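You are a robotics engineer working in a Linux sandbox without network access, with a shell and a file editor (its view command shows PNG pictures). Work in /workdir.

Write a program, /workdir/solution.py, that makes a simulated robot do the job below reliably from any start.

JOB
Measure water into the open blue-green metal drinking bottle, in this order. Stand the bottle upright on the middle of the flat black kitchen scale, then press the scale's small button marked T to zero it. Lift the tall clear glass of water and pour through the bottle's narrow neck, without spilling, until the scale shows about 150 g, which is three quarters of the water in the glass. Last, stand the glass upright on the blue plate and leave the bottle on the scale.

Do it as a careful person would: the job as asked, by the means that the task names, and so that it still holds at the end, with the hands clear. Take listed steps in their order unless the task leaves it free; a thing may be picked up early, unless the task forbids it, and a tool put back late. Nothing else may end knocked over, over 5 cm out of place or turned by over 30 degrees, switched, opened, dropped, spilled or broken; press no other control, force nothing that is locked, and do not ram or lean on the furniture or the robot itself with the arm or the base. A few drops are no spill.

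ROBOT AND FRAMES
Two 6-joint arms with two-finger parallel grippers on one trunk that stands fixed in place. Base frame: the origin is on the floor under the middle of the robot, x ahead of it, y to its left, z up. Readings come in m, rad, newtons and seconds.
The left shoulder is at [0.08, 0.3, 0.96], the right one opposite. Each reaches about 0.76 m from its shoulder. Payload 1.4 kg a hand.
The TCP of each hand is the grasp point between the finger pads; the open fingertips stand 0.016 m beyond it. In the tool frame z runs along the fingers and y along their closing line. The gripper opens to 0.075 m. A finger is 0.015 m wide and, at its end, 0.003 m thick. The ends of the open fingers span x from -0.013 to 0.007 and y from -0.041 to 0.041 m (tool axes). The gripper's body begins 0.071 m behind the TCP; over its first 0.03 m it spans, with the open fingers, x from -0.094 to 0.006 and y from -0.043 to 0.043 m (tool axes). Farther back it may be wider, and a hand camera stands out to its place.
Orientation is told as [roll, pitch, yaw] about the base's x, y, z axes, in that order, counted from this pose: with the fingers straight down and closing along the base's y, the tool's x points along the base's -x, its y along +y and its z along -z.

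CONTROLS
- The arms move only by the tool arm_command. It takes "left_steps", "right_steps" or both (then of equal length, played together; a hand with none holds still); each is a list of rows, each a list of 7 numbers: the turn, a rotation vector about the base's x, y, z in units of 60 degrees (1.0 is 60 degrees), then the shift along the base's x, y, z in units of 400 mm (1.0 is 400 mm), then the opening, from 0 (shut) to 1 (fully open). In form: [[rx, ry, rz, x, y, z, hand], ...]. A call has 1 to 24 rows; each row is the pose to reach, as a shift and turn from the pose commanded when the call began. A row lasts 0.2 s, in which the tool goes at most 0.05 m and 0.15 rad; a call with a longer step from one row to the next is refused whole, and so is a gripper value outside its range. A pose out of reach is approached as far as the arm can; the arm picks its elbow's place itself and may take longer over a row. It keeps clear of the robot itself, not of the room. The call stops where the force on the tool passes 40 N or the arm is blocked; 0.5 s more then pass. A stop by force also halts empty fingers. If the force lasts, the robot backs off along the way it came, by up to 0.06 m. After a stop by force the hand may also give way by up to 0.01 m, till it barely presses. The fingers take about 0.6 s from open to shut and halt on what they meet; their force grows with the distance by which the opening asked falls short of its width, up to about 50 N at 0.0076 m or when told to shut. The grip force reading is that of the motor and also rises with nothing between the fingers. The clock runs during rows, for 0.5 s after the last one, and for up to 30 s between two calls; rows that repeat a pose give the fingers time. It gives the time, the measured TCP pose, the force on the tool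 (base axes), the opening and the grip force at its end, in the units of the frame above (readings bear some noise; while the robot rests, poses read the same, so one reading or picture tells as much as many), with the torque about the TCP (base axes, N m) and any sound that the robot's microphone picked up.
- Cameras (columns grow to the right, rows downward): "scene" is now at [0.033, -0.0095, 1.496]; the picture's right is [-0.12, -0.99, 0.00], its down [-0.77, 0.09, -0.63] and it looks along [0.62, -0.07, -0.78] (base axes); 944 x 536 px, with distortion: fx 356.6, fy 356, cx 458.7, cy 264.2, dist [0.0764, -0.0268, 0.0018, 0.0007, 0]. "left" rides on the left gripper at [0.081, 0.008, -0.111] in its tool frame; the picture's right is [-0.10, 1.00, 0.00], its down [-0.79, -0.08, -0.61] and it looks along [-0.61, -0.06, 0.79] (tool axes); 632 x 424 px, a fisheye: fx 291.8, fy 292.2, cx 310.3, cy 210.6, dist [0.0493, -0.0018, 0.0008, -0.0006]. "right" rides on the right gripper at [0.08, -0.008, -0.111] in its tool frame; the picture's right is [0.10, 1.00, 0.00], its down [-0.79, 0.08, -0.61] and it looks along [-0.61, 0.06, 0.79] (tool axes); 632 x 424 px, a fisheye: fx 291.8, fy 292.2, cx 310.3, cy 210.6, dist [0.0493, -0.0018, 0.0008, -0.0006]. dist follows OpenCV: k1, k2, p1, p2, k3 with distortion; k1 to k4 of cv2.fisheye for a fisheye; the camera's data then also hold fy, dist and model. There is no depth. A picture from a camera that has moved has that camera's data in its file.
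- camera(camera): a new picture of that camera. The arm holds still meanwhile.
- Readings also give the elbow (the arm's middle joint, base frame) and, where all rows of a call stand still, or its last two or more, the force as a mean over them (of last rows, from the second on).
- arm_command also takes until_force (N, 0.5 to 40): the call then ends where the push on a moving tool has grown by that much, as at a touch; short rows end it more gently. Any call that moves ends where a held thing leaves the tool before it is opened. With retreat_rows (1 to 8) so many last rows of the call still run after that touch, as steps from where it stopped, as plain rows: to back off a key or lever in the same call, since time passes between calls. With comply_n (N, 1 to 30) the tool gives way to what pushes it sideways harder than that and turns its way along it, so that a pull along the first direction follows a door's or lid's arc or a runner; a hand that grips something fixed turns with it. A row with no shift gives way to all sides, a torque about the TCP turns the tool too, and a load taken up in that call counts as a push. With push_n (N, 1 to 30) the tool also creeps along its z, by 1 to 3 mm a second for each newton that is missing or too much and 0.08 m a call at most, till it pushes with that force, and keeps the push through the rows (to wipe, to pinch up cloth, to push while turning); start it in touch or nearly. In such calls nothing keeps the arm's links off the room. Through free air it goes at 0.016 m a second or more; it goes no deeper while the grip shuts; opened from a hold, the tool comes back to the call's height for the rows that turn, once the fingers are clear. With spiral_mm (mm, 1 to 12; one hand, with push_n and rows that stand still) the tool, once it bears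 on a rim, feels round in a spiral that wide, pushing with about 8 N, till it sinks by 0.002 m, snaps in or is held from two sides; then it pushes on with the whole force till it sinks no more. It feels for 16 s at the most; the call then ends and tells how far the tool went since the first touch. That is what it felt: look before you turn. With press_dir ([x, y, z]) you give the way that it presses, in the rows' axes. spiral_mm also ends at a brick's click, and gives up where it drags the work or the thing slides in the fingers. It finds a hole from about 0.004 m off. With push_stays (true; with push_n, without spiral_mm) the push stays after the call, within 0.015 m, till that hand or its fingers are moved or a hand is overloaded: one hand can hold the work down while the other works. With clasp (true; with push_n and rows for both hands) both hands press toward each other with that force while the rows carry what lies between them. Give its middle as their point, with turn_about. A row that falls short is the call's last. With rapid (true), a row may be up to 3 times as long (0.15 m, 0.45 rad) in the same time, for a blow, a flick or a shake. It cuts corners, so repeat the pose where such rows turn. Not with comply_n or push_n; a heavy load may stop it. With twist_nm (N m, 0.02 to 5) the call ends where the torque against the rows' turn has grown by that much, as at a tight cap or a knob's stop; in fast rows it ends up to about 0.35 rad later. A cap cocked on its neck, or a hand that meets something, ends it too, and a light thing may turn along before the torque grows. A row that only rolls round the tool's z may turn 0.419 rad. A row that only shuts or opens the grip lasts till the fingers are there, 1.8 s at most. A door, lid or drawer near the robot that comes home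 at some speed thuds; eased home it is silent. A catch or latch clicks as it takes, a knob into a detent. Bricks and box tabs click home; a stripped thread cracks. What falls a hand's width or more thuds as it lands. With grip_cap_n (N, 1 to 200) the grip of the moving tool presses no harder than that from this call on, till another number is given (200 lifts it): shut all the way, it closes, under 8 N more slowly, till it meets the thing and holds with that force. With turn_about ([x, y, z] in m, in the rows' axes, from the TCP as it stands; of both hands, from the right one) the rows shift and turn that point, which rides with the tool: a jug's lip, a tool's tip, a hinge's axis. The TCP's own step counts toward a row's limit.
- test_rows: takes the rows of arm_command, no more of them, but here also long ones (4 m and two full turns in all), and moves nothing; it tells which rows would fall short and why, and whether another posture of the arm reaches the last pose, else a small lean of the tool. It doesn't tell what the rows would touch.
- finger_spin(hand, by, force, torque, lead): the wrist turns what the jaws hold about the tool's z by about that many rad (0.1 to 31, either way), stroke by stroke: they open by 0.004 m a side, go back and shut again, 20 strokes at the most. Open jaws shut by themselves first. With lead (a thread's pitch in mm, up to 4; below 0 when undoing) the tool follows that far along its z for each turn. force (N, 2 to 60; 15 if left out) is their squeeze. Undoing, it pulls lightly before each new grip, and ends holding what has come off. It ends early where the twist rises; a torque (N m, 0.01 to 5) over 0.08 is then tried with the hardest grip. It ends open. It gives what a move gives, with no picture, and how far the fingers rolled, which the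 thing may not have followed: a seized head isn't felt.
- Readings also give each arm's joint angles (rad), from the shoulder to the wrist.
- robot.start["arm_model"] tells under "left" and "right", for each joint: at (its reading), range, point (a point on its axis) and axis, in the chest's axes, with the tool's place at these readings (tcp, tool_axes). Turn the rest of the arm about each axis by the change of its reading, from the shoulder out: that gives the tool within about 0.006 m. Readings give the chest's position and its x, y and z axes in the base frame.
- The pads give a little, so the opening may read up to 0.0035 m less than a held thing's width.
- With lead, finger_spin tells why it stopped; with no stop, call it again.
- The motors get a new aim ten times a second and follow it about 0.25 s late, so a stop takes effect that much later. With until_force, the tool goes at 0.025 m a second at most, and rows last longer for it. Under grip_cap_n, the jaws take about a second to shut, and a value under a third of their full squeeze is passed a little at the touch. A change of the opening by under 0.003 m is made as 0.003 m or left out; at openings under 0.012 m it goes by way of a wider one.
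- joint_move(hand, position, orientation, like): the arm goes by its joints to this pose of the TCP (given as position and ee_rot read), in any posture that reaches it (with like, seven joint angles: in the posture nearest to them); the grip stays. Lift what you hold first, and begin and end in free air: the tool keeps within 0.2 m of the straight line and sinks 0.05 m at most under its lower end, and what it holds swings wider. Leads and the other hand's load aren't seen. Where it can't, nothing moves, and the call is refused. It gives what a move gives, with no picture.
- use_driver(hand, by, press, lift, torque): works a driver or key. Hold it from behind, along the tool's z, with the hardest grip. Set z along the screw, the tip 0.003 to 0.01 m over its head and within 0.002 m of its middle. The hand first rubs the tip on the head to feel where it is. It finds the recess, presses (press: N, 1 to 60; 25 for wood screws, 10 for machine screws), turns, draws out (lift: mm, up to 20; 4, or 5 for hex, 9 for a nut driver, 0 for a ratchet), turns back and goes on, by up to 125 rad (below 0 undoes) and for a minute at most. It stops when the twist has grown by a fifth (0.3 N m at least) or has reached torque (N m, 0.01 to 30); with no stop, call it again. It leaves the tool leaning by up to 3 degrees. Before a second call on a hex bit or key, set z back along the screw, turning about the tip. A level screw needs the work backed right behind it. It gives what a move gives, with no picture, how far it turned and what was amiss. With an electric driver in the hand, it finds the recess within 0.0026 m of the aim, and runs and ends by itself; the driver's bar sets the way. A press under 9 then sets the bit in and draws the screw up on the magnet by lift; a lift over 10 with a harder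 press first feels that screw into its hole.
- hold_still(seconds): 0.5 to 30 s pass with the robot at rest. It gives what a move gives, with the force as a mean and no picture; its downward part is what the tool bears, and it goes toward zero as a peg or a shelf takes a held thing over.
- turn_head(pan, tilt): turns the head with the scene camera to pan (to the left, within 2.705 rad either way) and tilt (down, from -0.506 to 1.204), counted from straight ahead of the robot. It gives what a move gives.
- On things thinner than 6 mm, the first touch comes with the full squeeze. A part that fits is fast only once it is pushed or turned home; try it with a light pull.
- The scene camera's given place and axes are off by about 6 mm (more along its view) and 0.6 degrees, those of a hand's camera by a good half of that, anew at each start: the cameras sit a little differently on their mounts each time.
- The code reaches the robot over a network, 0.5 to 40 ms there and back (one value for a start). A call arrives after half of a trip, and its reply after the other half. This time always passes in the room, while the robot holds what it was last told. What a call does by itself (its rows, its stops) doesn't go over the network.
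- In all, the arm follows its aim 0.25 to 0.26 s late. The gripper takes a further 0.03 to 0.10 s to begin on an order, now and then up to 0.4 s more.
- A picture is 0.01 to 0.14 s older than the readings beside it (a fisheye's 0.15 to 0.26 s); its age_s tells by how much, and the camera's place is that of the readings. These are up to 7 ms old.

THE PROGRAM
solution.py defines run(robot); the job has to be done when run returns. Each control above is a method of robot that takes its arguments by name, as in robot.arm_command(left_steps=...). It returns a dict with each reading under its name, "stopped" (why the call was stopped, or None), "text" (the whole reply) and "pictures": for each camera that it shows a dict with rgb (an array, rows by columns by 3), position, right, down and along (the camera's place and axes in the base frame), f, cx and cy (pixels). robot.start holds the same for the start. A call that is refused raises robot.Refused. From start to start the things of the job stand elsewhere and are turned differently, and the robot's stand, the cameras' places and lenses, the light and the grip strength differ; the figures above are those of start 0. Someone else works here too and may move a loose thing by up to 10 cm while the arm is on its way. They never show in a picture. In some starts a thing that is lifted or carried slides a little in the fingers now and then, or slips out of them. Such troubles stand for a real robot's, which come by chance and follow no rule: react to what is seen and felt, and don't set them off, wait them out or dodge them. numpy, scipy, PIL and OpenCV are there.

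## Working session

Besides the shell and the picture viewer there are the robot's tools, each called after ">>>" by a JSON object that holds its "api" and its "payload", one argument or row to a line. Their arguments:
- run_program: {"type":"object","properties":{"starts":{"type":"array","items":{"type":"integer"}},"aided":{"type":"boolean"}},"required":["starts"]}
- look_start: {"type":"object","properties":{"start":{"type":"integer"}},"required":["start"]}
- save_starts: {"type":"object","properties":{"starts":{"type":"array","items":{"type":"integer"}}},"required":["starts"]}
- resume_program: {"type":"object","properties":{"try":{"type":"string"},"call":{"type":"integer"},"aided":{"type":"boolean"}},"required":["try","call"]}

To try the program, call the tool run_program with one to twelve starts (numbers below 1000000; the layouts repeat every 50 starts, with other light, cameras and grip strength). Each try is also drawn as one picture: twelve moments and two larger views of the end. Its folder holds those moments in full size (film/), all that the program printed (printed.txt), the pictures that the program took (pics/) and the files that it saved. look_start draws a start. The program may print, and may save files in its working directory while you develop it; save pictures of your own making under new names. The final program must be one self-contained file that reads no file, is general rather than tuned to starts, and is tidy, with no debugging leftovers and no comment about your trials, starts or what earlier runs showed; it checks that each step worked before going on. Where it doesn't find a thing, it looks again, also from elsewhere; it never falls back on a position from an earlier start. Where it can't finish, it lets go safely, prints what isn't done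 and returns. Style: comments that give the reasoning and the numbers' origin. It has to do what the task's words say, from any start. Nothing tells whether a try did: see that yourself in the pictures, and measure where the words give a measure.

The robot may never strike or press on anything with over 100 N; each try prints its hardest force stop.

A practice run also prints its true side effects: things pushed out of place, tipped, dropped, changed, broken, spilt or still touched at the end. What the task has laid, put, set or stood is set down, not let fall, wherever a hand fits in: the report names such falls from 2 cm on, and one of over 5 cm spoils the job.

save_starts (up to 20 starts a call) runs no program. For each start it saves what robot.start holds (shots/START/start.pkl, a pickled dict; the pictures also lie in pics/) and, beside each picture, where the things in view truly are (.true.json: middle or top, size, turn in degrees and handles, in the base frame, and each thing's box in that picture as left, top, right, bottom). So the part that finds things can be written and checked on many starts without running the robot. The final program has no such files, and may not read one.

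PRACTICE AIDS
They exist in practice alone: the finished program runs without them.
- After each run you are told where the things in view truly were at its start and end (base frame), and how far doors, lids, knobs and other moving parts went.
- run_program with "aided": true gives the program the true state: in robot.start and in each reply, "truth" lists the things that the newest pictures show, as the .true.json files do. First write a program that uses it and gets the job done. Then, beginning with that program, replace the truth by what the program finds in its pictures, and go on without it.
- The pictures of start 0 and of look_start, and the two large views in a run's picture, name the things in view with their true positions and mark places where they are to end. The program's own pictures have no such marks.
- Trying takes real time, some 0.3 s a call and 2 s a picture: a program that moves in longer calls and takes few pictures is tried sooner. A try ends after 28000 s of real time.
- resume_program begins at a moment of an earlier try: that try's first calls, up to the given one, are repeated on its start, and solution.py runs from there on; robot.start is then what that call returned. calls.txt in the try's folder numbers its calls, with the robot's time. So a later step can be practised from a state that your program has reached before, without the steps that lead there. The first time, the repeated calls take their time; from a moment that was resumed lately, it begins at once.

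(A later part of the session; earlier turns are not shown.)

View /workdir/pics/m.png

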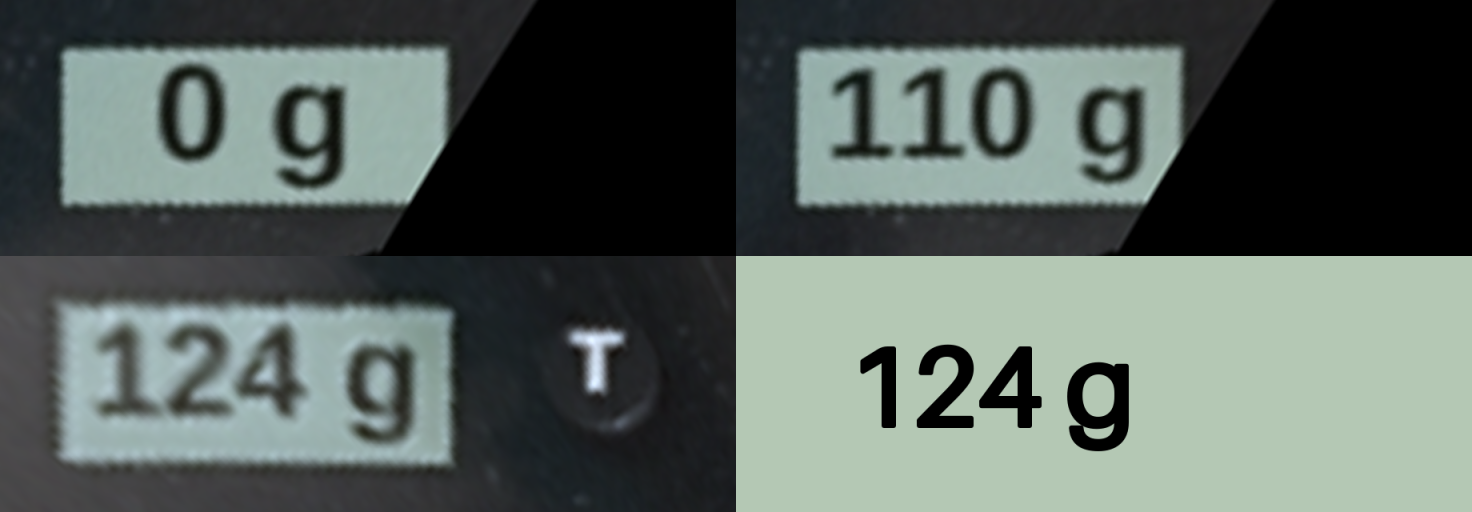

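```bash
cd /workdir; ls; ls dev runs; cat dev/vis.py
```

```text
dev
pics
runs
shots
solution.py
start0
tab.py
tab2.py
dev:
__pycache__
cal1.py
cam.py
col.py
ctl.py
disp.py
fing.py
fing2.py
fing3.py
kin.py
mont.py
ov.py
reach.py
rect.py
show.py
tau.py
things.py
vis.py

runs:
003_start0
004_start0
005_start0
006_start0
007_start0
import numpy as np, cv2
from scipy.spatial.transform import Rotation as Rot
UP=np.array([0,0,1.])
def turn(v): return Rot.from_rotvec(v).as_matrix()
def unturn(R): return Rot.from_matrix(R).as_rotvec()
def unit(v): return v/(np.linalg.norm(v,axis=-1,keepdims=True)+1e-12)
def ramp(x,lo,hi): return np.clip((x-lo)/(hi-lo),0,1)
def sample(img,uv):
    uv=uv.astype(np.float32);shape=uv.shape[:-1];flat=uv.reshape(-1,2);pad=-len(flat)%512
    grid=np.pad(flat,((0,pad),(0,0))).reshape(-1,512,2)
    out=cv2.remap(img,grid,None,cv2.INTER_LINEAR,borderMode=cv2.BORDER_REPLICATE)
    return out.reshape((-1,)+img.shape[2:])[:len(flat)].reshape(shape+img.shape[2:])

class Body:
    def __init__(self,p,R=np.eye(3)):
        self.p,self.R=np.array(p,float),np.array(R,float);self.shape=np.zeros(0)
    def point(self,local): return np.asarray(local)@self.R.T+self.p
    def nudge(self,d):
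        self.p=self.p+d[:3];self.R=turn(d[3:6])@self.R;self.shape=self.shape+d[6:]

class View(Body):
    def __init__(self,pic,tool=None,mount=None):
        u,_,vt=np.linalg.svd(np.array([pic['right'],pic['down'],pic['along']]).T)
        eye,axes=np.array(pic['position'],float),u@vt
        super().__init__(*(tool or (eye,axes)))
        self.mount=mount or (self.R.T@(eye-self.p),self.R.T@axes)
        self.f=np.array([pic['f'],pic.get('fy',pic['f'])]);self.c=np.array([pic['cx'],pic['cy']])
        self.k=np.array(pic['dist'],float);self.fisheye=pic['model']=='fisheye'
        rgb=pic['rgb'].astype(np.float32)
        grey=rgb.mean(2);lo,hi=np.percentile(grey,[65,92])
        self.rgb=(rgb*(180/np.median(rgb[(grey>=lo)&(grey<=hi)],0))).astype(np.float32)
        r,g,b=np.moveaxis(cv2.GaussianBlur(self.rgb,(0,0),0.8),2,0)
        total=r+g+b+40;self.grey=(r+g+b)/3
        self.maps={'teal':ramp((np.minimum(g,b)-r)/total,0.04,0.10)*ramp(g/(b+1),0.66,0.74),
                   'blue':ramp((b-g)/total,0.06,0.12)*ramp(b,50,80),
                   'dark':ramp(self.grey,135,55),
                   'lcd':ramp(self.grey,70,120)}
        self.free=np.ones(grey.shape,np.float32)
        cv2.rectangle(self.free,(0,0),grey.shape[::-1],0,8)
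        if self.fisheye:
            v,u=np.indices(grey.shape)
            self.free[np.hypot(u-self.c[0],v-self.c[1])>318]=0
    @property
    def eye(self): return self.point(self.mount[0])
    def project(self,P):
        Q=(np.asarray(P)-self.eye)@(self.R@self.mount[1]);k=self.k
        if self.fisheye:
            r=np.hypot(Q[...,0],Q[...,1])+1e-12;t=np.minimum(np.arctan2(r,Q[...,2]),1.5);t2=t*t
            return Q[...,:2]*(t*(1+t2*(k[0]+t2*(k[1]+t2*(k[2]+t2*k[3]))))/r)[...,None]*self.f+self.c
        z=np.maximum(Q[...,2],1e-3);x=Q[...,0]/z;y=Q[...,1]/z;r2=np.minimum(x*x+y*y,3)
        g=1+r2*(k[0]+r2*(k[1]+r2*k[4]))
        return np.stack([x*g+2*k[2]*x*y+k[3]*(r2+2*x*x),y*g+k[2]*(r2+2*y*y)+2*k[3]*x*y],-1)*self.f+self.c
    def rays(self,uv):
        uv=np.asarray(uv,float).reshape(-1,1,2);K=np.array([[self.f[0],0,self.c[0]],[0,self.f[1],self.c[1]],[0,0,1]])
        n=(cv2.fisheye.undistortPoints(uv,K,self.k) if self.fisheye else cv2.undistortPoints(uv,K,self.k)).reshape(-1,2)
        return unit(np.c_[n,np.ones(len(n))]@(self.R@self.mount[1]).T)
    def on_plane(self,uv,z):
        d=self.rays(uv);return self.eye+d*((z-self.eye[2])/d[:,2])[:,None]

def lathe(profile,eye,step=0.006,n=48):
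    """outline (points, tangents, outward, valid) of a turned shape; profile (r,h) from the foot's middle to the top's"""
    pr=np.asarray(profile,float);d=np.diff(pr,axis=0);nrm=unit(np.c_[d[:,1],-d[:,0]])
    rho,phi0=np.hypot(*eye[:2]),np.arctan2(eye[1],eye[0]);out=[]
    for i in range(1,len(d)-1):
        nr,nh=nrm[i];c=(nr*pr[i,0]-nh*(eye[2]-pr[i,1]))/(nr*rho+1e-12)
        m=max(1,int(np.hypot(*d[i])/step+0.37));rh=pr[i]+d[i]*((np.arange(m)+.5)/m)[:,None]
        for side in(-1,1):
            a=phi0+side*np.arccos(np.clip(c,-1,1));e=np.array([[np.cos(a),np.sin(a),0],UP])
            out.append((rh@e,np.tile(unit(d[i])@e,(m,1)),np.tile(nrm[i]@e,(m,1)),np.full(m,abs(c)<1)))
    a=phi0+(np.arange(n)+.5)*2*np.pi/n;e=np.c_[np.cos(a),np.sin(a),0*a]
    for i in range(1,len(d)):
        P=pr[i,0]*e+pr[i,1]*UP;N=[nr*e+nh*UP for nr,nh in nrm[i-1:i+1]]
        facing=[((eye-P)*x).sum(1)>0 for x in N];convex=d[i-1,0]*d[i,1]-d[i-1,1]*d[i,0]>0
        out.append((P,np.cross(UP,e),N[0]+N[1],(facing[0]!=facing[1])&convex))
    return [np.concatenate(x) for x in zip(*out)]
def polyline(pts,outward,step):
    """outline along straight pieces; outward(tangent) -> hint"""
    out=[]
    for a,b in zip(pts[:-1],pts[1:]):
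        m=max(1,int(np.linalg.norm(b-a)/step+0.37));t=unit(b-a)
        out.append((a+(b-a)*((np.arange(m)+.5)/m)[:,None],np.tile(t,(m,1)),np.tile(outward(t),(m,1)),np.ones(m,bool)))
    return [np.concatenate(x) for x in zip(*out)]
def ring(r,h,n=48):
    a=(np.arange(n)+.5)*2*np.pi/n;e=np.c_[np.cos(a),np.sin(a),0*a]
    return [r*e+h*UP,np.cross(UP,e),e,np.ones(n,bool)]

def trace(view,thing):
    """-> [(kind, idx, world pts, pixel, normal)]"""
    out=[]
    for j,(kind,(P,T,O,ok)) in enumerate(thing.outline(thing.R.T@(view.eye-thing.p))):
        P,T,O=thing.point(P),T@thing.R.T,O@thing.R.T
        uv=view.project(P);t=unit(view.project(P+1e-4*T)-uv);m=np.c_[t[:,1],-t[:,0]]
        m*=np.where(((view.project(P+1e-4*O)-uv)*m).sum(1)<0,-1,1)[:,None]
        ok=ok&(sample(view.free,uv)>0.9)
        if ok.any(): out.append((kind,j,np.flatnonzero(ok),P[ok],uv[ok],m[ok]))
    return out
def edge_scores(view,kind,uv,m,reach):
    s=np.arange(-reach-3,reach+4,1.0);t=np.stack([-m[...,1],m[...,0]],-1)
    line=uv[...,None,:]+m[...,None,:]*s[:,None]
    rgb=sum(sample(view.rgb,line+k*t[...,None,:]) for k in(-1,0,1))/3
    if kind=='line':
        g=np.log(rgb.mean(-1)+20);sharp=np.maximum(0,(g[...,:-4]+g[...,4:])/2-g[...,2:-2])
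        score=np.minimum(g[...,:-4],g[...,4:])-g[...,2:-2]
        return ramp(score[...,1:-1],0.02,0.25)+0.1*sharp[...,1:-1],sharp
    sharp=np.linalg.norm(rgb[...,3:-1,:]-rgb[...,1:-3,:],axis=-1)
    member=sample(view.maps[kind],line);inside=(member[...,:-6]+member[...,1:-5])/2;outside=(member[...,5:-1]+member[...,6:])/2
    score=np.clip(1.5*(inside-outside),0,1)*sharp[...,1:-1]/(sharp[...,1:-1]+25)*1.3
    return score,sharp
def find_edges(view,kind,uv,m,reach):
    score,sharp=edge_scores(view,kind,uv,m,reach);s=np.arange(-reach,reach+1)
    peak=(sharp[:,1:-1]>=sharp[:,:-2])&(sharp[:,1:-1]>=sharp[:,2:])
    i=np.argmax(score*peak*(1-0.4*(s/reach)**2),1);k=np.arange(len(uv))
    a,b,c=sharp[k,i],sharp[k,i+1],sharp[k,i+2]
    off=s[i]+np.clip(0.5*(c-a)/np.maximum(2*b-a-c,1e-6),-.5,.5)
    w=np.clip((score*peak)[k,i],0,1)*(sample(view.free,uv+m*off[:,None])>0.9)
    return off,np.where(w>0.15,w,0)
def fit(pairs,slack,reaches=(10,7,5,4,3,2,2)):
    """slack: {body: sigmas}"""
    at,n={},0
    for b,s in slack.items(): at[b]=slice(n,n+len(s));n+=len(s)
    sig=np.maximum(np.concatenate(list(slack.values())),1e-7);moved=np.zeros(n)
    for reach in reaches:
        J,E,W,who=[],[],[],[]
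        for k,(view,thing) in enumerate(pairs):
            for kind,j,idx,P,uv,m in trace(view,thing):
                off,w=find_edges(view,kind,uv,m,reach)
                g=np.stack([((view.project(P+1e-5*e)-uv)*m).sum(1)/1e-5 for e in np.eye(3)],1)
                row=np.zeros((len(P),n))
                if view in at: row[:,at[view].start:at[view].start+6]=-np.c_[g,np.cross(P-view.p,g)]
                if thing in at:
                    i0=at[thing].start;row[:,i0:i0+6]=np.c_[g,np.cross(P-thing.p,g)]
                    eye=thing.R.T@(view.eye-thing.p)
                    for q in range(at[thing].stop-i0-6):
                        thing.shape[q]+=1e-6;P2=thing.outline(eye)[j][1][0];thing.shape[q]-=1e-6
                        row[:,i0+6+q]=((thing.point(P2[idx])-P)*g).sum(1)/1e-6
                J.append(row);E.append(off);W.append(w);who.append(np.full(len(P),k))
        if not J: return [(0,0)]*len(pairs)
        J,E,W,who=map(np.concatenate,(J,E,W,who));Js=J*sig;d=np.zeros(n)
        for c in (2,1,0.6,0.4):
            w=W/(1+((E-Js@d)/max(0.6,c*reach*0.5))**2)**2
            H=Js.T@(Js*w[:,None])+np.eye(n)
            d=np.linalg.solve(H,Js.T@(w*E)-moved)
        moved+=d
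        for b in slack:
            x=(d*sig)[at[b]];b.nudge(np.r_[x,np.zeros(6+len(b.shape)-len(x))])
    good=(W>0)&(np.abs(E-Js@d)<1.2)
    fit.cov={b:(np.linalg.inv(H)*np.outer(sig,sig))[at[b],at[b]] for b in slack}
    fit.rms=np.sqrt(np.mean((E-Js@d)[good]**2)) if good.any() else 9
    return [(int(good[who==k].sum()),int((who==k).sum())) for k in range(len(pairs))]
def slide(view,things,span,step=2):
    """picture shift at which the things' outlines meet most edges"""
    g=np.arange(-span,span+1,step);S=np.stack(np.meshgrid(g,g),-1).reshape(-1,2);total=np.zeros(len(S))
    for th in things:
        for kind,_,_,_,uv,m in trace(view,th):
            k=max(1,len(uv)//40);uv,m=uv[::k],m[::k];t=np.c_[-m[:,1],m[:,0]]
            at=uv+S[:,None];f=view.maps.get(kind)
            if f is not None: total+=k*(np.maximum(0,sample(f,at-4*m)-sample(f,at+4*m))*sample(view.free,at)).sum(1)
    return S[np.argmax(total*(1-0.15*(S**2).sum(1)/span**2))]
def draw(view,things,scale=2,crop=None):
    im=cv2.resize((np.clip(view.rgb/255,0,1)**.8*255).astype(np.uint8)[...,::-1],None,fx=scale,fy=scale,interpolation=cv2.INTER_CUBIC);A=[]
    for th in things:
        for kind,_,_,_,uv,m in trace(view,th):
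            off,w=find_edges(view,kind,uv,m,2);A.append(uv)
            for p,o,x in zip(uv,off,w):
                cv2.circle(im,tuple((((p+.5)*scale-.5)*4).round().astype(int)),4,(0,255,0) if x>0 and abs(o)<1.2 else(0,0,255),-1,cv2.LINE_AA,2)
    if crop and A:
        A=np.concatenate(A);c=((A.min(0)+A.max(0))/2*scale).astype(int);w,h=crop
        x=int(np.clip(c[0]-w//2,0,im.shape[1]-w));y=int(np.clip(c[1]-h//2,0,im.shape[0]-h));im=im[y:y+h,x:x+w]
    return im
```

```bash
cd /workdir; cat dev/things.py; cat dev/ctl.py; cat dev/kin.py; cat dev/fing3.py; cat solution.py
```

```text
from vis import *
class Bottle(Body):
    S=np.array([.030,.032,.0337,.0336,.1492,.031,.1633,.0269,.1715,.0228,.1776,.0223])
    def __init__(s,p,R=np.eye(3)): super().__init__(p,R);s.shape=s.S.copy()
    def outline(s,eye):
        a=s.shape
        return [('teal',lathe([(0,0),(a[0],0),(a[1],.0025),(a[2],.008),(a[3],a[4]),(a[5],a[6]),(a[7],a[8]),(a[9],a[10]),(a[11],.195),(0,.195)],eye))]
class Plate(Body):
    def __init__(s,p,R=np.eye(3)): super().__init__(p,R);s.shape=np.array([.0997])
    def outline(s,eye): return [('blue',lathe([(0,.012),(.08,.012),(s.shape[0],.0185),(0,.02)],eye))]
class Scale(Body):
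    def __init__(s,p,R=np.eye(3)): super().__init__(p,R);s.shape=np.array([.109,.0847,.02,.012,-.086,.0125,.0304,.0185])
    def outline(s,eye):
        L,W,r,low,dx,dl,dw,dz=s.shape
        pts=[];
        for k,(sx,sy) in enumerate(((1,1),(-1,1),(-1,-1),(1,-1))):
            pts+=[(sx*(L-r)+r*np.cos(a),sy*(W-r)+r*np.sin(a),.018) for a in (k+np.linspace(0,1,5))*np.pi/2]
        out=lambda t:np.cross(t,UP)
        P,T,O,ok=polyline(np.array(pts+pts[:1]),out,0.008)
        near=((eye-P)*O).sum(1)>0;P[near,2]=low
        box=np.array([(dx+a*dl,b*dw,dz) for a,b in((1,1),(-1,1),(-1,-1),(1,-1),(1,1))])
        return [('dark',[P,T,O,ok]),('lcd',polyline(box,out,0.004))]
class Glass(Body):
    S=np.array([.09,.014,.0285,.0297,.031])
    def __init__(s,p,R=np.eye(3)): super().__init__(p,R);s.shape=s.S.copy();s.rim=False
    def outline(s,eye):
        level,floor,r0,r1,rr=s.shape
        o=[('dark',lathe([(0,floor),(r0,floor),(r0+(r1-r0)*(level-floor)/(.15-floor),level),(0,level)],eye,0.004,64))]
        if s.rim: o.append(('line',ring(rr,.15)))
        return o
import pickle,time
from things import *
np.set_printoptions(precision=4,suppress=True,linewidth=200)
R0=np.diag([-1.,1,-1]);LOG=[]
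def att(yaw,down,roll=0):
    return Rot.from_euler('ZYX',[yaw,np.radians(down),np.radians(roll)]).as_matrix()@np.array([[0,0,1.],[0,1,0],[-1,0,0]])
def flat(az): return np.array([np.cos(az),np.sin(az),0])
class Arm:
    def __init__(s,robot,hand):
        s.r=robot;s.h=hand;s.last=robot.start;s.open=min(1,s.last[hand+'_opening']/.0749) if s.last[hand+'_opening']>.072 else 0;s.sg=1 if hand=='left' else -1
        s.ep=np.array([0,0,-.008]);s.eR=np.eye(3);s.mount=None
    def read(s):
        return np.array(s.last[s.h+'_position']),Rot.from_euler('xyz',s.last[s.h+'_ee_rot']).as_matrix()@R0
    def pose(s):
        p,R=s.read();return p+s.ep,R@s.eR
    def az(s,p): return np.arctan2(p[1]-s.sg*.3,p[0]-.06)
    def by(s,dp,dr=np.zeros(3),step=0.035,turnstep=0.12,rest=0,**kw):
        n=int(min(24-rest,max(1,np.ceil(np.linalg.norm(dp)/step),np.ceil(np.linalg.norm(dr)/turnstep))))
        rows=[list(dr*f/np.radians(60))+list(dp*f/0.4)+[s.open] for f in [i/n for i in range(1,n+1)]+[1]*rest]
        s.last=s.r.arm_command(**{s.h+'_steps':[[float(x) for x in r] for r in rows]},**kw)
        print(' ',s.h,'n',n,'t',s.last['clock'],'dp',np.round(dp*1000,1),'p',s.read()[0],s.last['stopped'],s.last[s.h+'_contact_force'],s.last[s.h+'_opening'],s.last[s.h+'_grip_force'])
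    def to(s,p,R,tol=None,**kw):
        for i in range(6 if tol else 1):
            q,Q=s.pose()
            if i and np.linalg.norm(p-q)<tol and np.linalg.norm(unturn(R@Q.T))<.012: break
            s.by(p-q,unturn(R@Q.T),**kw)
    def grip(s,o,**kw): s.open=o;s.by(np.zeros(3),rest=3,**kw)
    def look(s,tag=''):
        s.last=s.r.hold_still(seconds=0.5)
        r=s.r.camera(camera=s.h);LOG.append(dict(tag=tag,cam=s.h,pic=r['pictures'][s.h],read=s.last,truth=r.get('truth')))
        v=View(r['pictures'][s.h],s.read(),s.mount);v.p,v.R=s.pose();return v
    def learn(s,v):
        p,R=s.read();s.ep=v.p-p;s.eR=R.T@v.R;print('   err',s.ep*1000,np.degrees(unturn(v.R@R.T)))
def scene(robot,tag,last=None):
    r=robot.camera(camera='scene');LOG.append(dict(tag=tag,cam='scene',pic=r['pictures']['scene'],read=last,truth=r.get('truth')));return r
def aim(v,th,span=30):
    S=slide(v,th,span);d=v.R@v.mount[1]@np.array([S[1],-S[0],0])/292;e=v.eye;v.nudge(np.r_[0,0,0,d]);v.p+=e-v.eye
def tr(r,n):
    for t in r['truth']:
        if t['name']==n: return t
import kin
ST=pickle.load(open('/workdir/shots/0/start.pkl','rb'))
KIN={h:kin.Kin(ST['arm_model'][h],np.array(ST['chest position'])) for h in('left','right')}
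import numpy as np, pickle
from scipy.spatial.transform import Rotation as Rot
R0=np.diag([-1.,1,-1])
def rv(v): return Rot.from_rotvec(v).as_matrix()
def logr(R): return Rot.from_matrix(R).as_rotvec()
def att(yaw,down,roll=0):
    return Rot.from_euler('ZYX',[yaw,down,roll]).as_matrix()@np.array([[0,0,1.],[0,1,0],[-1,0,0]])
class Kin:
    def __init__(s,m,chest):
        s.q0=np.array(m['at']);s.rng=np.array(m['range']);s.pt=np.array(m['point'])+chest;s.ax=np.array(m['axis'])
        s.tcp=np.array(m['tcp'])+chest;s.R=np.array(m['tool_axes']).T
    def fk(s,q):
        R=np.eye(3);t=np.zeros(3);P=[];A=[]
        for i in range(7):
            P.append(R@s.pt[i]+t);A.append(R@s.ax[i])
            Ri=rv(s.ax[i]*(q[i]-s.q0[i]));t=t+R@(s.pt[i]-Ri@s.pt[i]);R=R@Ri
        return R@s.tcp+t,R@s.R,np.array(P),np.array(A)
    def ik(s,p,R,q=None):
        q=(s.q0 if q is None else q).copy()
        for it in range(60):
            pp,RR,P,A=s.fk(q)
            e=np.r_[p-pp,0.3*logr(R@RR.T)]
            if np.linalg.norm(e)<1e-4:break
            J=np.vstack([np.cross(A,pp-P).T,0.3*A.T])
            d=J.T@np.linalg.solve(J@J.T+1e-4*np.eye(6),e)
            d*=min(1,0.4/np.abs(d).max())
            q=np.clip(q+d,s.rng[:,0],s.rng[:,1])
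        m=np.minimum(q-s.rng[:,0],s.rng[:,1]-q);m[2]=9
        return q,np.linalg.norm(e),m
if __name__=='__main__':
    st=pickle.load(open('shots/0/start.pkl','rb'))
    K={h:Kin(st['arm_model'][h],np.array(st['chest position'])) for h in('left','right')}
    k=K['right']
    np.set_printoptions(precision=2,suppress=True,linewidth=200)
    print(np.linalg.norm(k.pt[3]-k.pt[1]),np.linalg.norm(k.pt[4]-k.pt[3]),k.pt[5]-k.pt[4],k.tcp-k.pt[4])
    for z in (0.99,1.05,1.10,1.15):
      print('z',z)
      for dn in (0,10,20,30,45,60,75):
        ok=[r for r in np.arange(0.15,0.82,0.01) if (lambda o:o[1]<1e-3 and o[2].min()>0.05)(k.ik(np.array([0.06+r,-0.3,z]),att(0,np.radians(dn))))]
        print(dn,np.round([min(ok),max(ok)],2))
import sys;sys.path.insert(0,'dev')
from ctl import *;from mont import mont
import vis
L=pickle.load(open('runs/004_start0/log.pkl','rb'))
CUR={}
class Fingers(Body):
    S=np.array([[-.036,0,-.04],[-.0085,0,.006],[-.002,0,.016],[.002,0.0015,.016],[.003,.003,.010],[.004,.007,-.005],[.004,.017,-.04]])
    def __init__(s): super().__init__([0,0,0]);s.shape=s.S.ravel().copy()
    def outline(s,eye):
        o=[];pts=s.shape.reshape(-1,3)+[0,CUR['w']/2,0];N=[10,4,1,3,5,10]
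        for side in(-1,1):
            q=pts*[1,side,1]
            for i,n in enumerate(N):
                if CUR['w']<.01 and i<3: continue
                a,b=q[i],q[i+1];t=unit(b-a);O=np.array([0,-side,0.]) if i<2 else (np.array([1,0,1.]) if i==2 else np.array([0,side,0.]))
                o.append((a+(b-a)*((np.arange(n)+.5)/n)[:,None],np.tile(t,(n,1)),np.tile(O,(n,1)),np.ones(n,bool)))
        return [('dark',[np.concatenate(x) for x in zip(*o)])]
tr0=vis.trace
def tr1(v,t): CUR['w']=v.w;return tr0(v,t)
vis.trace=tr1
MOUNT={'left':(np.array([.0805,.008,-.111]),np.array([[-0.0973,-0.7868,-0.6094],[0.9953,-0.0771,-0.0593],[-0.0003,-0.6123,0.7906]])),'right':(np.array([.0805,-.008,-.111]),np.array([[0.0976,-0.7868,-0.6094],[0.9952,0.077,0.0599],[-0.0002,-0.6123,0.7906]]))}
def mk(pic,h,w):
    v=View(pic,(np.zeros(3),np.eye(3)),MOUNT[h]);v.w=w;return v
V=[]
for s in range(40):
    st=pickle.load(open(f'shots/{s}/start.pkl','rb'))
    for h in('left','right'): V.append(mk(st['pictures'][h],h,.075))
F=Fingers();sl=[.0035]*3+[.006]*3
# shared pose for the multi-opening pictures: solved through the thing's pose
groups=[[mk(L[i]['pic'],L[i]['cam'],L[i]['read'][L[i]['cam']+'_opening']) for i in g] for g in((0,1,2),(3,4,5))]
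for g in groups:
    f=Fingers();f.shape=F.shape.copy()
    print(fit([(v,f) for v in g],{f:sl},(14,10,6,4,3)))
    sh=[.004,0,.004, .003,0,.003, .002,0,.0001, .0002,.001,.0001, .002,.002,.003, .003,.002,.004, .004,.004,.004]
    print(fit([(v,f) for v in g],{f:sl+sh},(5,4,3,2,2,2)),fit.rms,f.p*1000,np.degrees(unturn(f.R)));print(f.shape.reshape(-1,3).round(4).tolist());F.shape=f.shape.copy() if g is groups[0] else (F.shape+f.shape)/2
R=[]
for v in V:
    S=slide(v,[F],20,2);d=v.R@v.mount[1]@np.array([-S[0],-S[1],0])/292*.13;v.p+=d
    r=fit([(v,F)],{v:sl},(6,4,3,2,2));R.append(np.r_[v.p*1000,np.degrees(unturn(v.R)),r[0][0]/r[0][1],fit.rms])
R=np.array(R);print(R[::2].mean(0),R[1::2].mean(0),R.std(0),R[:,6].min(),np.sort(R[:,6])[:8],sep='\n')
mont([vis.draw(V[i],[F],2,(620,400)) for i in np.argsort(R[:,6])[[0,1,2,3,40,70]]],3)
import sys
sys.path.insert(0,'/workdir/dev')
from ctl import *
def run(robot):
    try: job(robot)
    finally: pickle.dump(LOG,open('log.pkl','wb'))
def job(robot):
    a=Arm(robot,'right');a.open=0
    prev=pickle.load(open('/workdir/runs/005_start0/log.pkl','rb'))[28]['read']
    Rr=Rot.from_euler('xyz',prev['right_ee_rot']).as_matrix()@R0
    a.ep=np.array([4.3,3.2,-9.7])/1000;a.eR=Rr.T@turn(np.radians([1.29,2.45,-.13]))@Rr
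    p,R=a.pose();p1=np.array([.64,-.11,1.10]);R1=att(.37,10)
    for i in range(9):
        a.look('step');g=tr(LOG[-1],'tall glass');q,Q=a.pose();print(g['centre'],g['tilt'],Q.T@(g['centre']-q)*1000)
        a.by((p1-p)/7,unturn(R1@R.T)/7)
        if a.last['stopped']: print(a.last['text']);a.look('lost');break
```

View /workdir/start0/pics/000_scene.png

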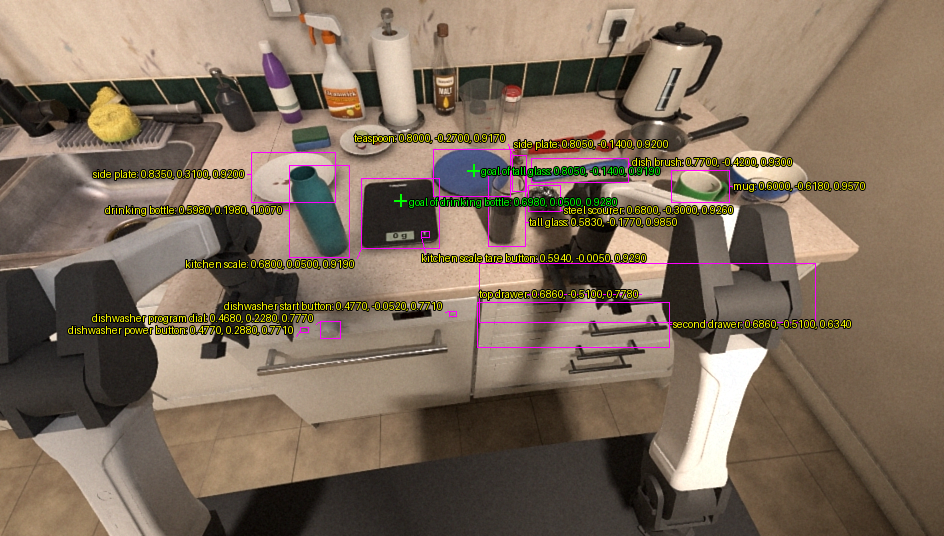

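```bash
cd /workdir; cat dev/disp.py; cat dev/show.py; cat dev/mont.py; cat shots/0/pics/000_scene.true.json | head -c 5000; ls runs/00*/; cat tab2.py
```

```text
import sys;sys.path.insert(0,'dev')
from ctl import *;from mont import mont
from PIL import Image,ImageDraw,ImageFont
o=[]
for run,i,h in(('006',2,'left'),('006',19,'left'),('005',15,'right')):
    l=pickle.load(open(f'runs/{run}_start0/log.pkl','rb'))[i]
    rd=(np.array(l['read'][h+'_position']),Rot.from_euler('xyz',l['read'][h+'_ee_rot']).as_matrix()@R0)
    v=View(l['pic'],rd);b=Bottle([.693,.054,.928]);sc=Scale([.68,.05,.91]);v.p+=[0,0,-.01]
    aim(v,[b,sc],40);print(fit([(v,b),(v,sc)],{v:[.01]*3+[.05]*3},(14,10,7,5,3,2,2)),(v.p-rd[0])*1000,np.degrees(unturn(v.R@rd[1].T)))
    gx,gy=np.meshgrid(np.arange(20,-20,-1/8)/1000,np.arange(40,-75,-1/8)/1000,indexing='ij')
    im=cv2.remap(v.rgb,v.project(sc.point(np.stack([gx-.086,gy,0*gx+.0185],-1))).astype(np.float32),None,cv2.INTER_CUBIC)
    o.append(np.clip(im,0,255).astype(np.uint8)[...,::-1])
im=Image.new('RGB',(920,320),(180,200,180));d=ImageDraw.Draw(im);d.text((320,160),'124 g',font=ImageFont.load_default(140),fill=0,anchor='mm',stroke_width=3);o.append(np.array(im))
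mont(o,2,scale=.8)
import sys;sys.path.insert(0,'dev')
import pickle,numpy as np,cv2
from mont import mont
L=pickle.load(open(sys.argv[1]+'/log.pkl','rb'))
if len(sys.argv)==2: print([(i,l['tag'],l['cam'][0]) for i,l in enumerate(L)]);sys.exit()
o=[]
for a in sys.argv[4:]:
    l=L[int(a)];im=l['pic']['rgb'][...,::-1].copy()
    if l['cam']=='scene': im=cv2.resize(im[70:282,280:596],None,fx=2,fy=2,interpolation=cv2.INTER_CUBIC)
    cv2.putText(im,a+' '+l['tag'],(5,415),0,.6,(0,255,255),1);o.append(im)
mont(o,int(sys.argv[2]),scale=float(sys.argv[3]))
import sys,cv2,numpy as np
def mont(ims,cols,out='/workdir/pics/m.png',scale=1):
    ims=[cv2.imread(i) if isinstance(i,str) else i for i in ims]
    h=max(i.shape[0] for i in ims);w=max(i.shape[1] for i in ims)
    rows=(len(ims)+cols-1)//cols
    M=np.zeros((rows*h,cols*w,3),np.uint8)
    for k,i in enumerate(ims): M[k//cols*h:k//cols*h+i.shape[0],k%cols*w:k%cols*w+i.shape[1]]=i
    if scale!=1: M=cv2.resize(M,None,fx=scale,fy=scale,interpolation=cv2.INTER_AREA if scale<1 else cv2.INTER_CUBIC)
    cv2.imwrite(out,M)
if __name__=='__main__': mont(sys.argv[3:],int(sys.argv[1]),scale=float(sys.argv[2]))
{"time_s": 0.0, "things": [{"name": "drinking bottle", "centre": [0.598, 0.198, 1.007], "size": [0.068, 0.067, 0.195], "yaw": -147.0, "tilt": 0, "foot_top_z": [0.91, 1.105], "box": [289, 165, 349, 257]}, {"name": "kitchen scale pan", "top": [0.698, 0.05, 0.928], "size": [0.146, 0.14], "yaw": -90.0}, {"name": "kitchen scale tare button", "centre": [0.594, -0.005, 0.929], "handles": [[0.594, -0.005, 0.931]], "moves": "slides", "axis": [0.0, 0.0, -1.0], "now": -0.0, "shut_open": [0.0, 0.002], "box": [421, 231, 429, 237]}, {"name": "tall glass", "centre": [0.583, -0.177, 0.985], "size": [0.064, 0.062, 0.15], "yaw": -112.0, "tilt":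 0, "foot_top_z": [0.91, 1.06], "box": [488, 173, 525, 246]}, {"name": "side plate", "centre": [0.805, -0.14, 0.92], "size": [0.2, 0.197, 0.02], "yaw": -90.0, "tilt": 0, "foot_top_z": [0.91, 0.93], "box": [433, 149, 510, 196]}, {"name": "dishwasher power button", "centre": [0.477, 0.288, 0.771], "handles": [[0.475, 0.288, 0.771]], "moves": "slides", "axis": [1.0, 0.0, 0.0], "now": -0.0, "shut_open": [0.0, 0.002], "box": [300, 327, 308, 332]}, {"name": "dishwasher program dial", "centre": [0.468, 0.228, 0.777], "handles": [[0.465, 0.228, 0.777]], "moves": "turns", "axis": [1.0, 0.0, 0.0], "pivot": [0.479, 0.228, 0.777], "now": 0.0, "shut_open": [0.0, 240.0], "box": [320, 321, 340, 338]}, {"name": "steel scourer", "centre": [0.68, -0.3, 0.926], "corners": [[0.709, -0.283, 0.923], [0.659, -0.272, 0.928], [0.654, -0.321, 0.928], [0.701, -0.33, 0.928]], "top_z": 0.943, "box": [528, 185, 560, 211]}, {"name": "dishwasher start button", "centre": [0.477, -0.052, 0.771], "handles": [[0.475, -0.052, 0.771]], "moves": "slides", "axis": [1.0, 0.0, 0.0], "now": -0.0, "shut_open": [0.0, 0.002], "box": [449, 311, 456, 316]}, {"name": "mug", "centre": [0.6, -0.618, 0.957], "size": [0.116, 0.078, 0.095], "yaw": -90.0, "tilt": 0, "foot_top_z": [0.91, 1.005], "handles": [[0.6, -0.672, 0.965]], "box": [671, 170, 729, 202]}, {"name": "top drawer", "centre": [0.686, -0.51, 0.778], "handles": [[0.442, -0.51, 0.797]], "moves": "slides", "axis": [-1.0, 0.0, 0.0], "now": 0.0, "shut_open": [0.0, 0.475], "box": [479, 263, 815, 322]}, {"name": "kitchen scale", "centre": [0.68, 0.05, 0.919], "size": [0.17, 0.22, 0.018], "yaw": -90.0, "tilt": 0, "foot_top_z": [0.91, 0.928], "box": [361, 178, 439, 248]}, {"name": "dish brush", "centre": [0.77, -0.42, 0.93], "size": [0.25, 0.05, 0.039], "yaw": -90.0, "tilt":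 0, "foot_top_z": [0.91, 0.949], "handles": [[0.769, -0.355, 0.923]], "box": [531, 158, 628, 182]}, {"name": "teaspoon", "centre": [0.8, -0.27, 0.917], "size": [0.14, 0.029, 0.014], "yaw": -5.0, "tilt": 0, "foot_top_z": [0.91, 0.924], "handles": [[0.781, -0.268, 0.917]], "box": [512, 155, 526, 191]}, {"name": "second drawer", "centre": [0.686, -0.51, 0.634], "handles": [[0.442, -0.51, 0.653]], "moves": "slides", "axis": [-1.0, 0.0, 0.0], "now": 0.0, "shut_open": [0.0, 0.475], "box": [477, 302, 669, 347]}, {"name": "side plate", "centre": [0.835, 0.31, 0.92], "size": [0.2, 0.197, 0.02], "yaw": -90.0, "tilt": 0, "foot_top_z": [0.91, 0.93], "box": [251, 152, 335, 202]}]}runs/003_start0/:
calls.txt
film
film.png
log.pkl
pics
printed.txt
solution.py

runs/004_start0/:
calls.txt
film
film.png
log.pkl
pics
printed.txt
solution.py

runs/005_start0/:
calls.txt
film
film.png
log.pkl
pics
printed.txt
solution.py

runs/006_start0/:
calls.txt
film
film.png
log.pkl
pics
printed.txt
solution.py

runs/007_start0/:
calls.txt
film
film.png
log.pkl
pics
printed.txt
solution.py
import json,pickle,sys,glob
import numpy as np
for s in sorted(int(x.split('/')[1]) for x in glob.glob('shots/*')):
    t=json.load(open(f'shots/{s}/pics/000_scene.true.json'))['things']
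    st=pickle.load(open(f'shots/{s}/start.pkl','rb'))
    d={th['name']:th for th in t[::-1]}
    if 'kitchen scale' not in d: print(s,'no scale');continue
    sc=np.array(d['kitchen scale']['centre'][:2])
    f=lambda n: np.round(np.array(d[n]['centre'][:2])-sc,3) if n in d else None
    p=st['pictures']['scene']
    print(s,sc,d['kitchen scale']['yaw'],'b',f('drinking bottle'),'g',f('tall glass'),np.round(st['left_position'],2),np.round(st['right_position'],2),np.round(st['right_ee_rot'],1),p['rgb'].shape,p['f'])
```

```bash
cd /workdir; python3 dev/show.py runs/005_start0; python3 dev/show.py runs/006_start0; python3 tab2.py | cut -c1-75
```

```text
[(0, 'survey', 's'), (1, 'bottle', 'l'), (2, 'bottle', 'l'), (3, 'bottle', 'l'), (4, 'bottle', 'l'), (5, 'bottle in', 'l'), (6, 'bottle held', 'l'), (7, 'bottle up', 'l'), (8, 'bottle over', 'l'), (9, 'bottle over', 's'), (10, 'bottle down', 'l'), (11, 'bottle down', 's'), (12, 'bottle free', 'l'), (13, 'bottle left', 'l'), (14, 'placed', 's'), (15, 'button', 'r'), (16, 'button', 'r'), (17, 'button', 'r'), (18, 'button', 's'), (19, 'button', 'r'), (20, 'pressed', 'r'), (21, 'pressed', 's'), (22, 'after', 'r'), (23, 'glass', 'r'), (24, 'glass', 'r'), (25, 'glass', 'r'), (26, 'glass', 'r'), (27, 'glass in', 'r'), (28, 'glass held', 'r'), (29, 'glass up', 'r'), (30, 'glass up', 's')]
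[(0, 'glass up', 'r'), (1, 'glass up', 's'), (2, 'watch', 'l'), (3, 'tilt 20', 'r'), (4, 'tilt 20', 'l'), (5, 'tilt 20', 's'), (6, 'tilt 40', 'r'), (7, 'tilt 40', 'l'), (8, 'tilt 40', 's'), (9, 'tilt 52', 'r'), (10, 'tilt 52', 'l'), (11, 'tilt 52', 's'), (12, 'tilt 56', 'r'), (13, 'tilt 56', 'l'), (14, 'tilt 56', 's'), (15, 'tilt 59', 'l'), (16, 'tilt 59', 's'), (17, 'tilt 62', 'l'), (18, 'tilt 62', 's'), (19, 'tilt 65', 'l'), (20, 'tilt 65', 's'), (21, 'tilt 65', 'r'), (22, 'tilt 68', 'l'), (23, 'tilt 68', 's'), (24, 'tilt 71', 'l'), (25, 'tilt 71', 's'), (26, 'tilt 74', 'l'), (27, 'tilt 74', 's'), (28, 'tilt 76', 'l'), (29, 'tilt 76', 's'), (30, 'tilt 78', 'l'), (31, 'tilt 78', 's'), (32, 'tilt 78', 'r'), (33, 'tilt 79', 'l'), (34, 'tilt 79', 's'), (35, 'tilt 80', 'l'), (36, 'tilt 80', 's'), (37, 'back', 'l')]
0 [0.68 0.05] -90.0 b [-0.082  0.148] g [-0.097 -0.227] [0.4  0.3  0.89] [ 
1 [ 0.58 -0.05] -90.0 b [-0.135  0.189] g [-0.025 -0.263] [0.3  0.24 0.89] 
2 [ 0.58 -0.05] -90.0 b [-0.066  0.244] g [-0.145 -0.219] [0.3  0.24 0.88] 
3 [ 0.58 -0.05] -90.0 b [-0.07   0.197] g [-0.064 -0.19 ] [0.3  0.24 0.88] 
4 [ 0.58 -0.1 ] -90.0 b [-0.015  0.219] g [-0.169 -0.187] [0.3  0.24 0.89] 
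5 [0.58 0.05] -90.0 b [-0.03  0.22] g [-0.118 -0.217] [0.3  0.24 0.89] [ 0.
6 [ 0.53 -0.05] -90.0 b [-0.072  0.172] g [-0.16  -0.194] [0.31 0.3  1.03] 
7 [0.68 0.05] -90.0 b [-0.1    0.175] g [-0.042 -0.195] [0.39 0.3  0.89] [ 
8 [0.53 0.  ] -90.0 b [-0.024  0.231] g [-0.11  -0.259] [0.31 0.3  1.03] [ 
9 [ 0.58 -0.05] -90.0 b [-0.032  0.252] g [-0.09  -0.202] [0.3  0.3  0.89] 
10 [ 0.58 -0.1 ] -90.0 b [-0.122  0.217] g [-0.185 -0.154] [0.3  0.25 0.89]
11 [ 0.53 -0.05] -90.0 b [-0.086  0.293] g [-0.143 -0.232] [0.31 0.3  1.03]
12 [ 0.58 -0.05] -90.0 b [-0.055  0.219] g [-0.183 -0.231] [0.3  0.25 0.89]
13 [0.58 0.  ] -90.0 b [-0.139  0.212] g [-0.055 -0.215] [0.29 0.38 0.88] [
14 [0.58 0.  ] -90.0 b [-0.092  0.272] g [-0.091 -0.169] [0.32 0.54 0.89] [
15 [ 0.58 -0.1 ] -90.0 b [-0.019  0.192] g [-0.086 -0.178] [0.3  0.24 0.89]
16 [ 0.58 -0.05] -90.0 b [-0.16  0.17] g [-0.062 -0.193] [0.31 0.3  0.89] [
17 [0.53 0.  ] -90.0 b [-0.003  0.178] g [-0.089 -0.135] [0.3  0.3  1.03] [
18 [ 0.58 -0.05] -90.0 b [-0.073  0.292] g [-0.083 -0.249] [0.3  0.25 0.88]
19 [ 0.53 -0.05] -90.0 b [-0.066  0.205] g [-0.023 -0.215] [0.31 0.3  1.03]
20 [0.68 0.05] -90.0 b [-0.137  0.196] g [-0.101 -0.255] [0.31 0.3  0.89] [
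21 [0.68 0.05] -90.0 b [-0.107  0.182] g [-0.06  -0.241] [0.4  0.3  0.89] [
22 [ 0.58 -0.1 ] -90.0 b [-0.117  0.154] g [-0.044 -0.271] [0.3  0.24 0.89]
23 [ 0.58 -0.05] -90.0 b [-0.126  0.199] g [-0.137 -0.246] [0.3  0.24 0.88]
24 [ 0.58 -0.05] -90.0 b [-0.039  0.305] g [-0.125 -0.142] [0.3  0.25 0.89]
25 [0.68 0.05] -90.0 b [-0.105  0.152] g [-0.103 -0.225] [0.4  0.3  0.89] [
26 [0.68 0.05] -90.0 b [-0.075  0.174] g [-0.096 -0.178] [0.4  0.3  0.89] [
27 [ 0.58 -0.05] -90.0 b [-0.042  0.276] g [-0.188 -0.193] [0.3  0.24 0.89]
28 [0.53 0.  ] -90.0 b [0.005 0.268] g [-0.155 -0.199] [0.31 0.3  1.03] [ 0
29 [ 0.58 -0.05] -90.0 b [-0.004  0.274] g [-0.191 -0.137] [0.3  0.24 0.88]
30 no scale
31 [0.53 0.  ] -90.0 b [-0.118  0.226] g [-0.031 -0.192] [0.31 0.38 1.03] [
32 [ 0.68 -0.05] -90.0 b [-0.127  0.251] g [-0.122 -0.177] [0.4  0.3  0.89]
33 [0.53 0.  ] -90.0 b [0.004 0.17 ] g [-0.176 -0.19 ] [0.31 0.3  1.03] [ 0
34 [ 0.58 -0.05] -90.0 b [-0.048  0.248] g [-0.117 -0.237] [0.3  0.24 0.88]
35 [0.58 0.  ] -90.0 b [-0.027  0.272] g [-0.189 -0.189] [0.3  0.25 0.88] [
36 [0.53 0.  ] -90.0 b [-0.027  0.261] g [-0.038 -0.262] [0.31 0.3  1.03] [
37 [0.68 0.05] -90.0 b [-0.097  0.146] g [-0.15  -0.192] [0.4  0.3  0.89] [
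38 [ 0.58 -0.05] -90.0 b [-0.091  0.173] g [-0.14  -0.161] [0.3  0.25 0.88]
39 [ 0.53 -0.05] -90.0 b [-0.095  0.173] g [-0.175 -0.111] [0.31 0.3  1.03]
```

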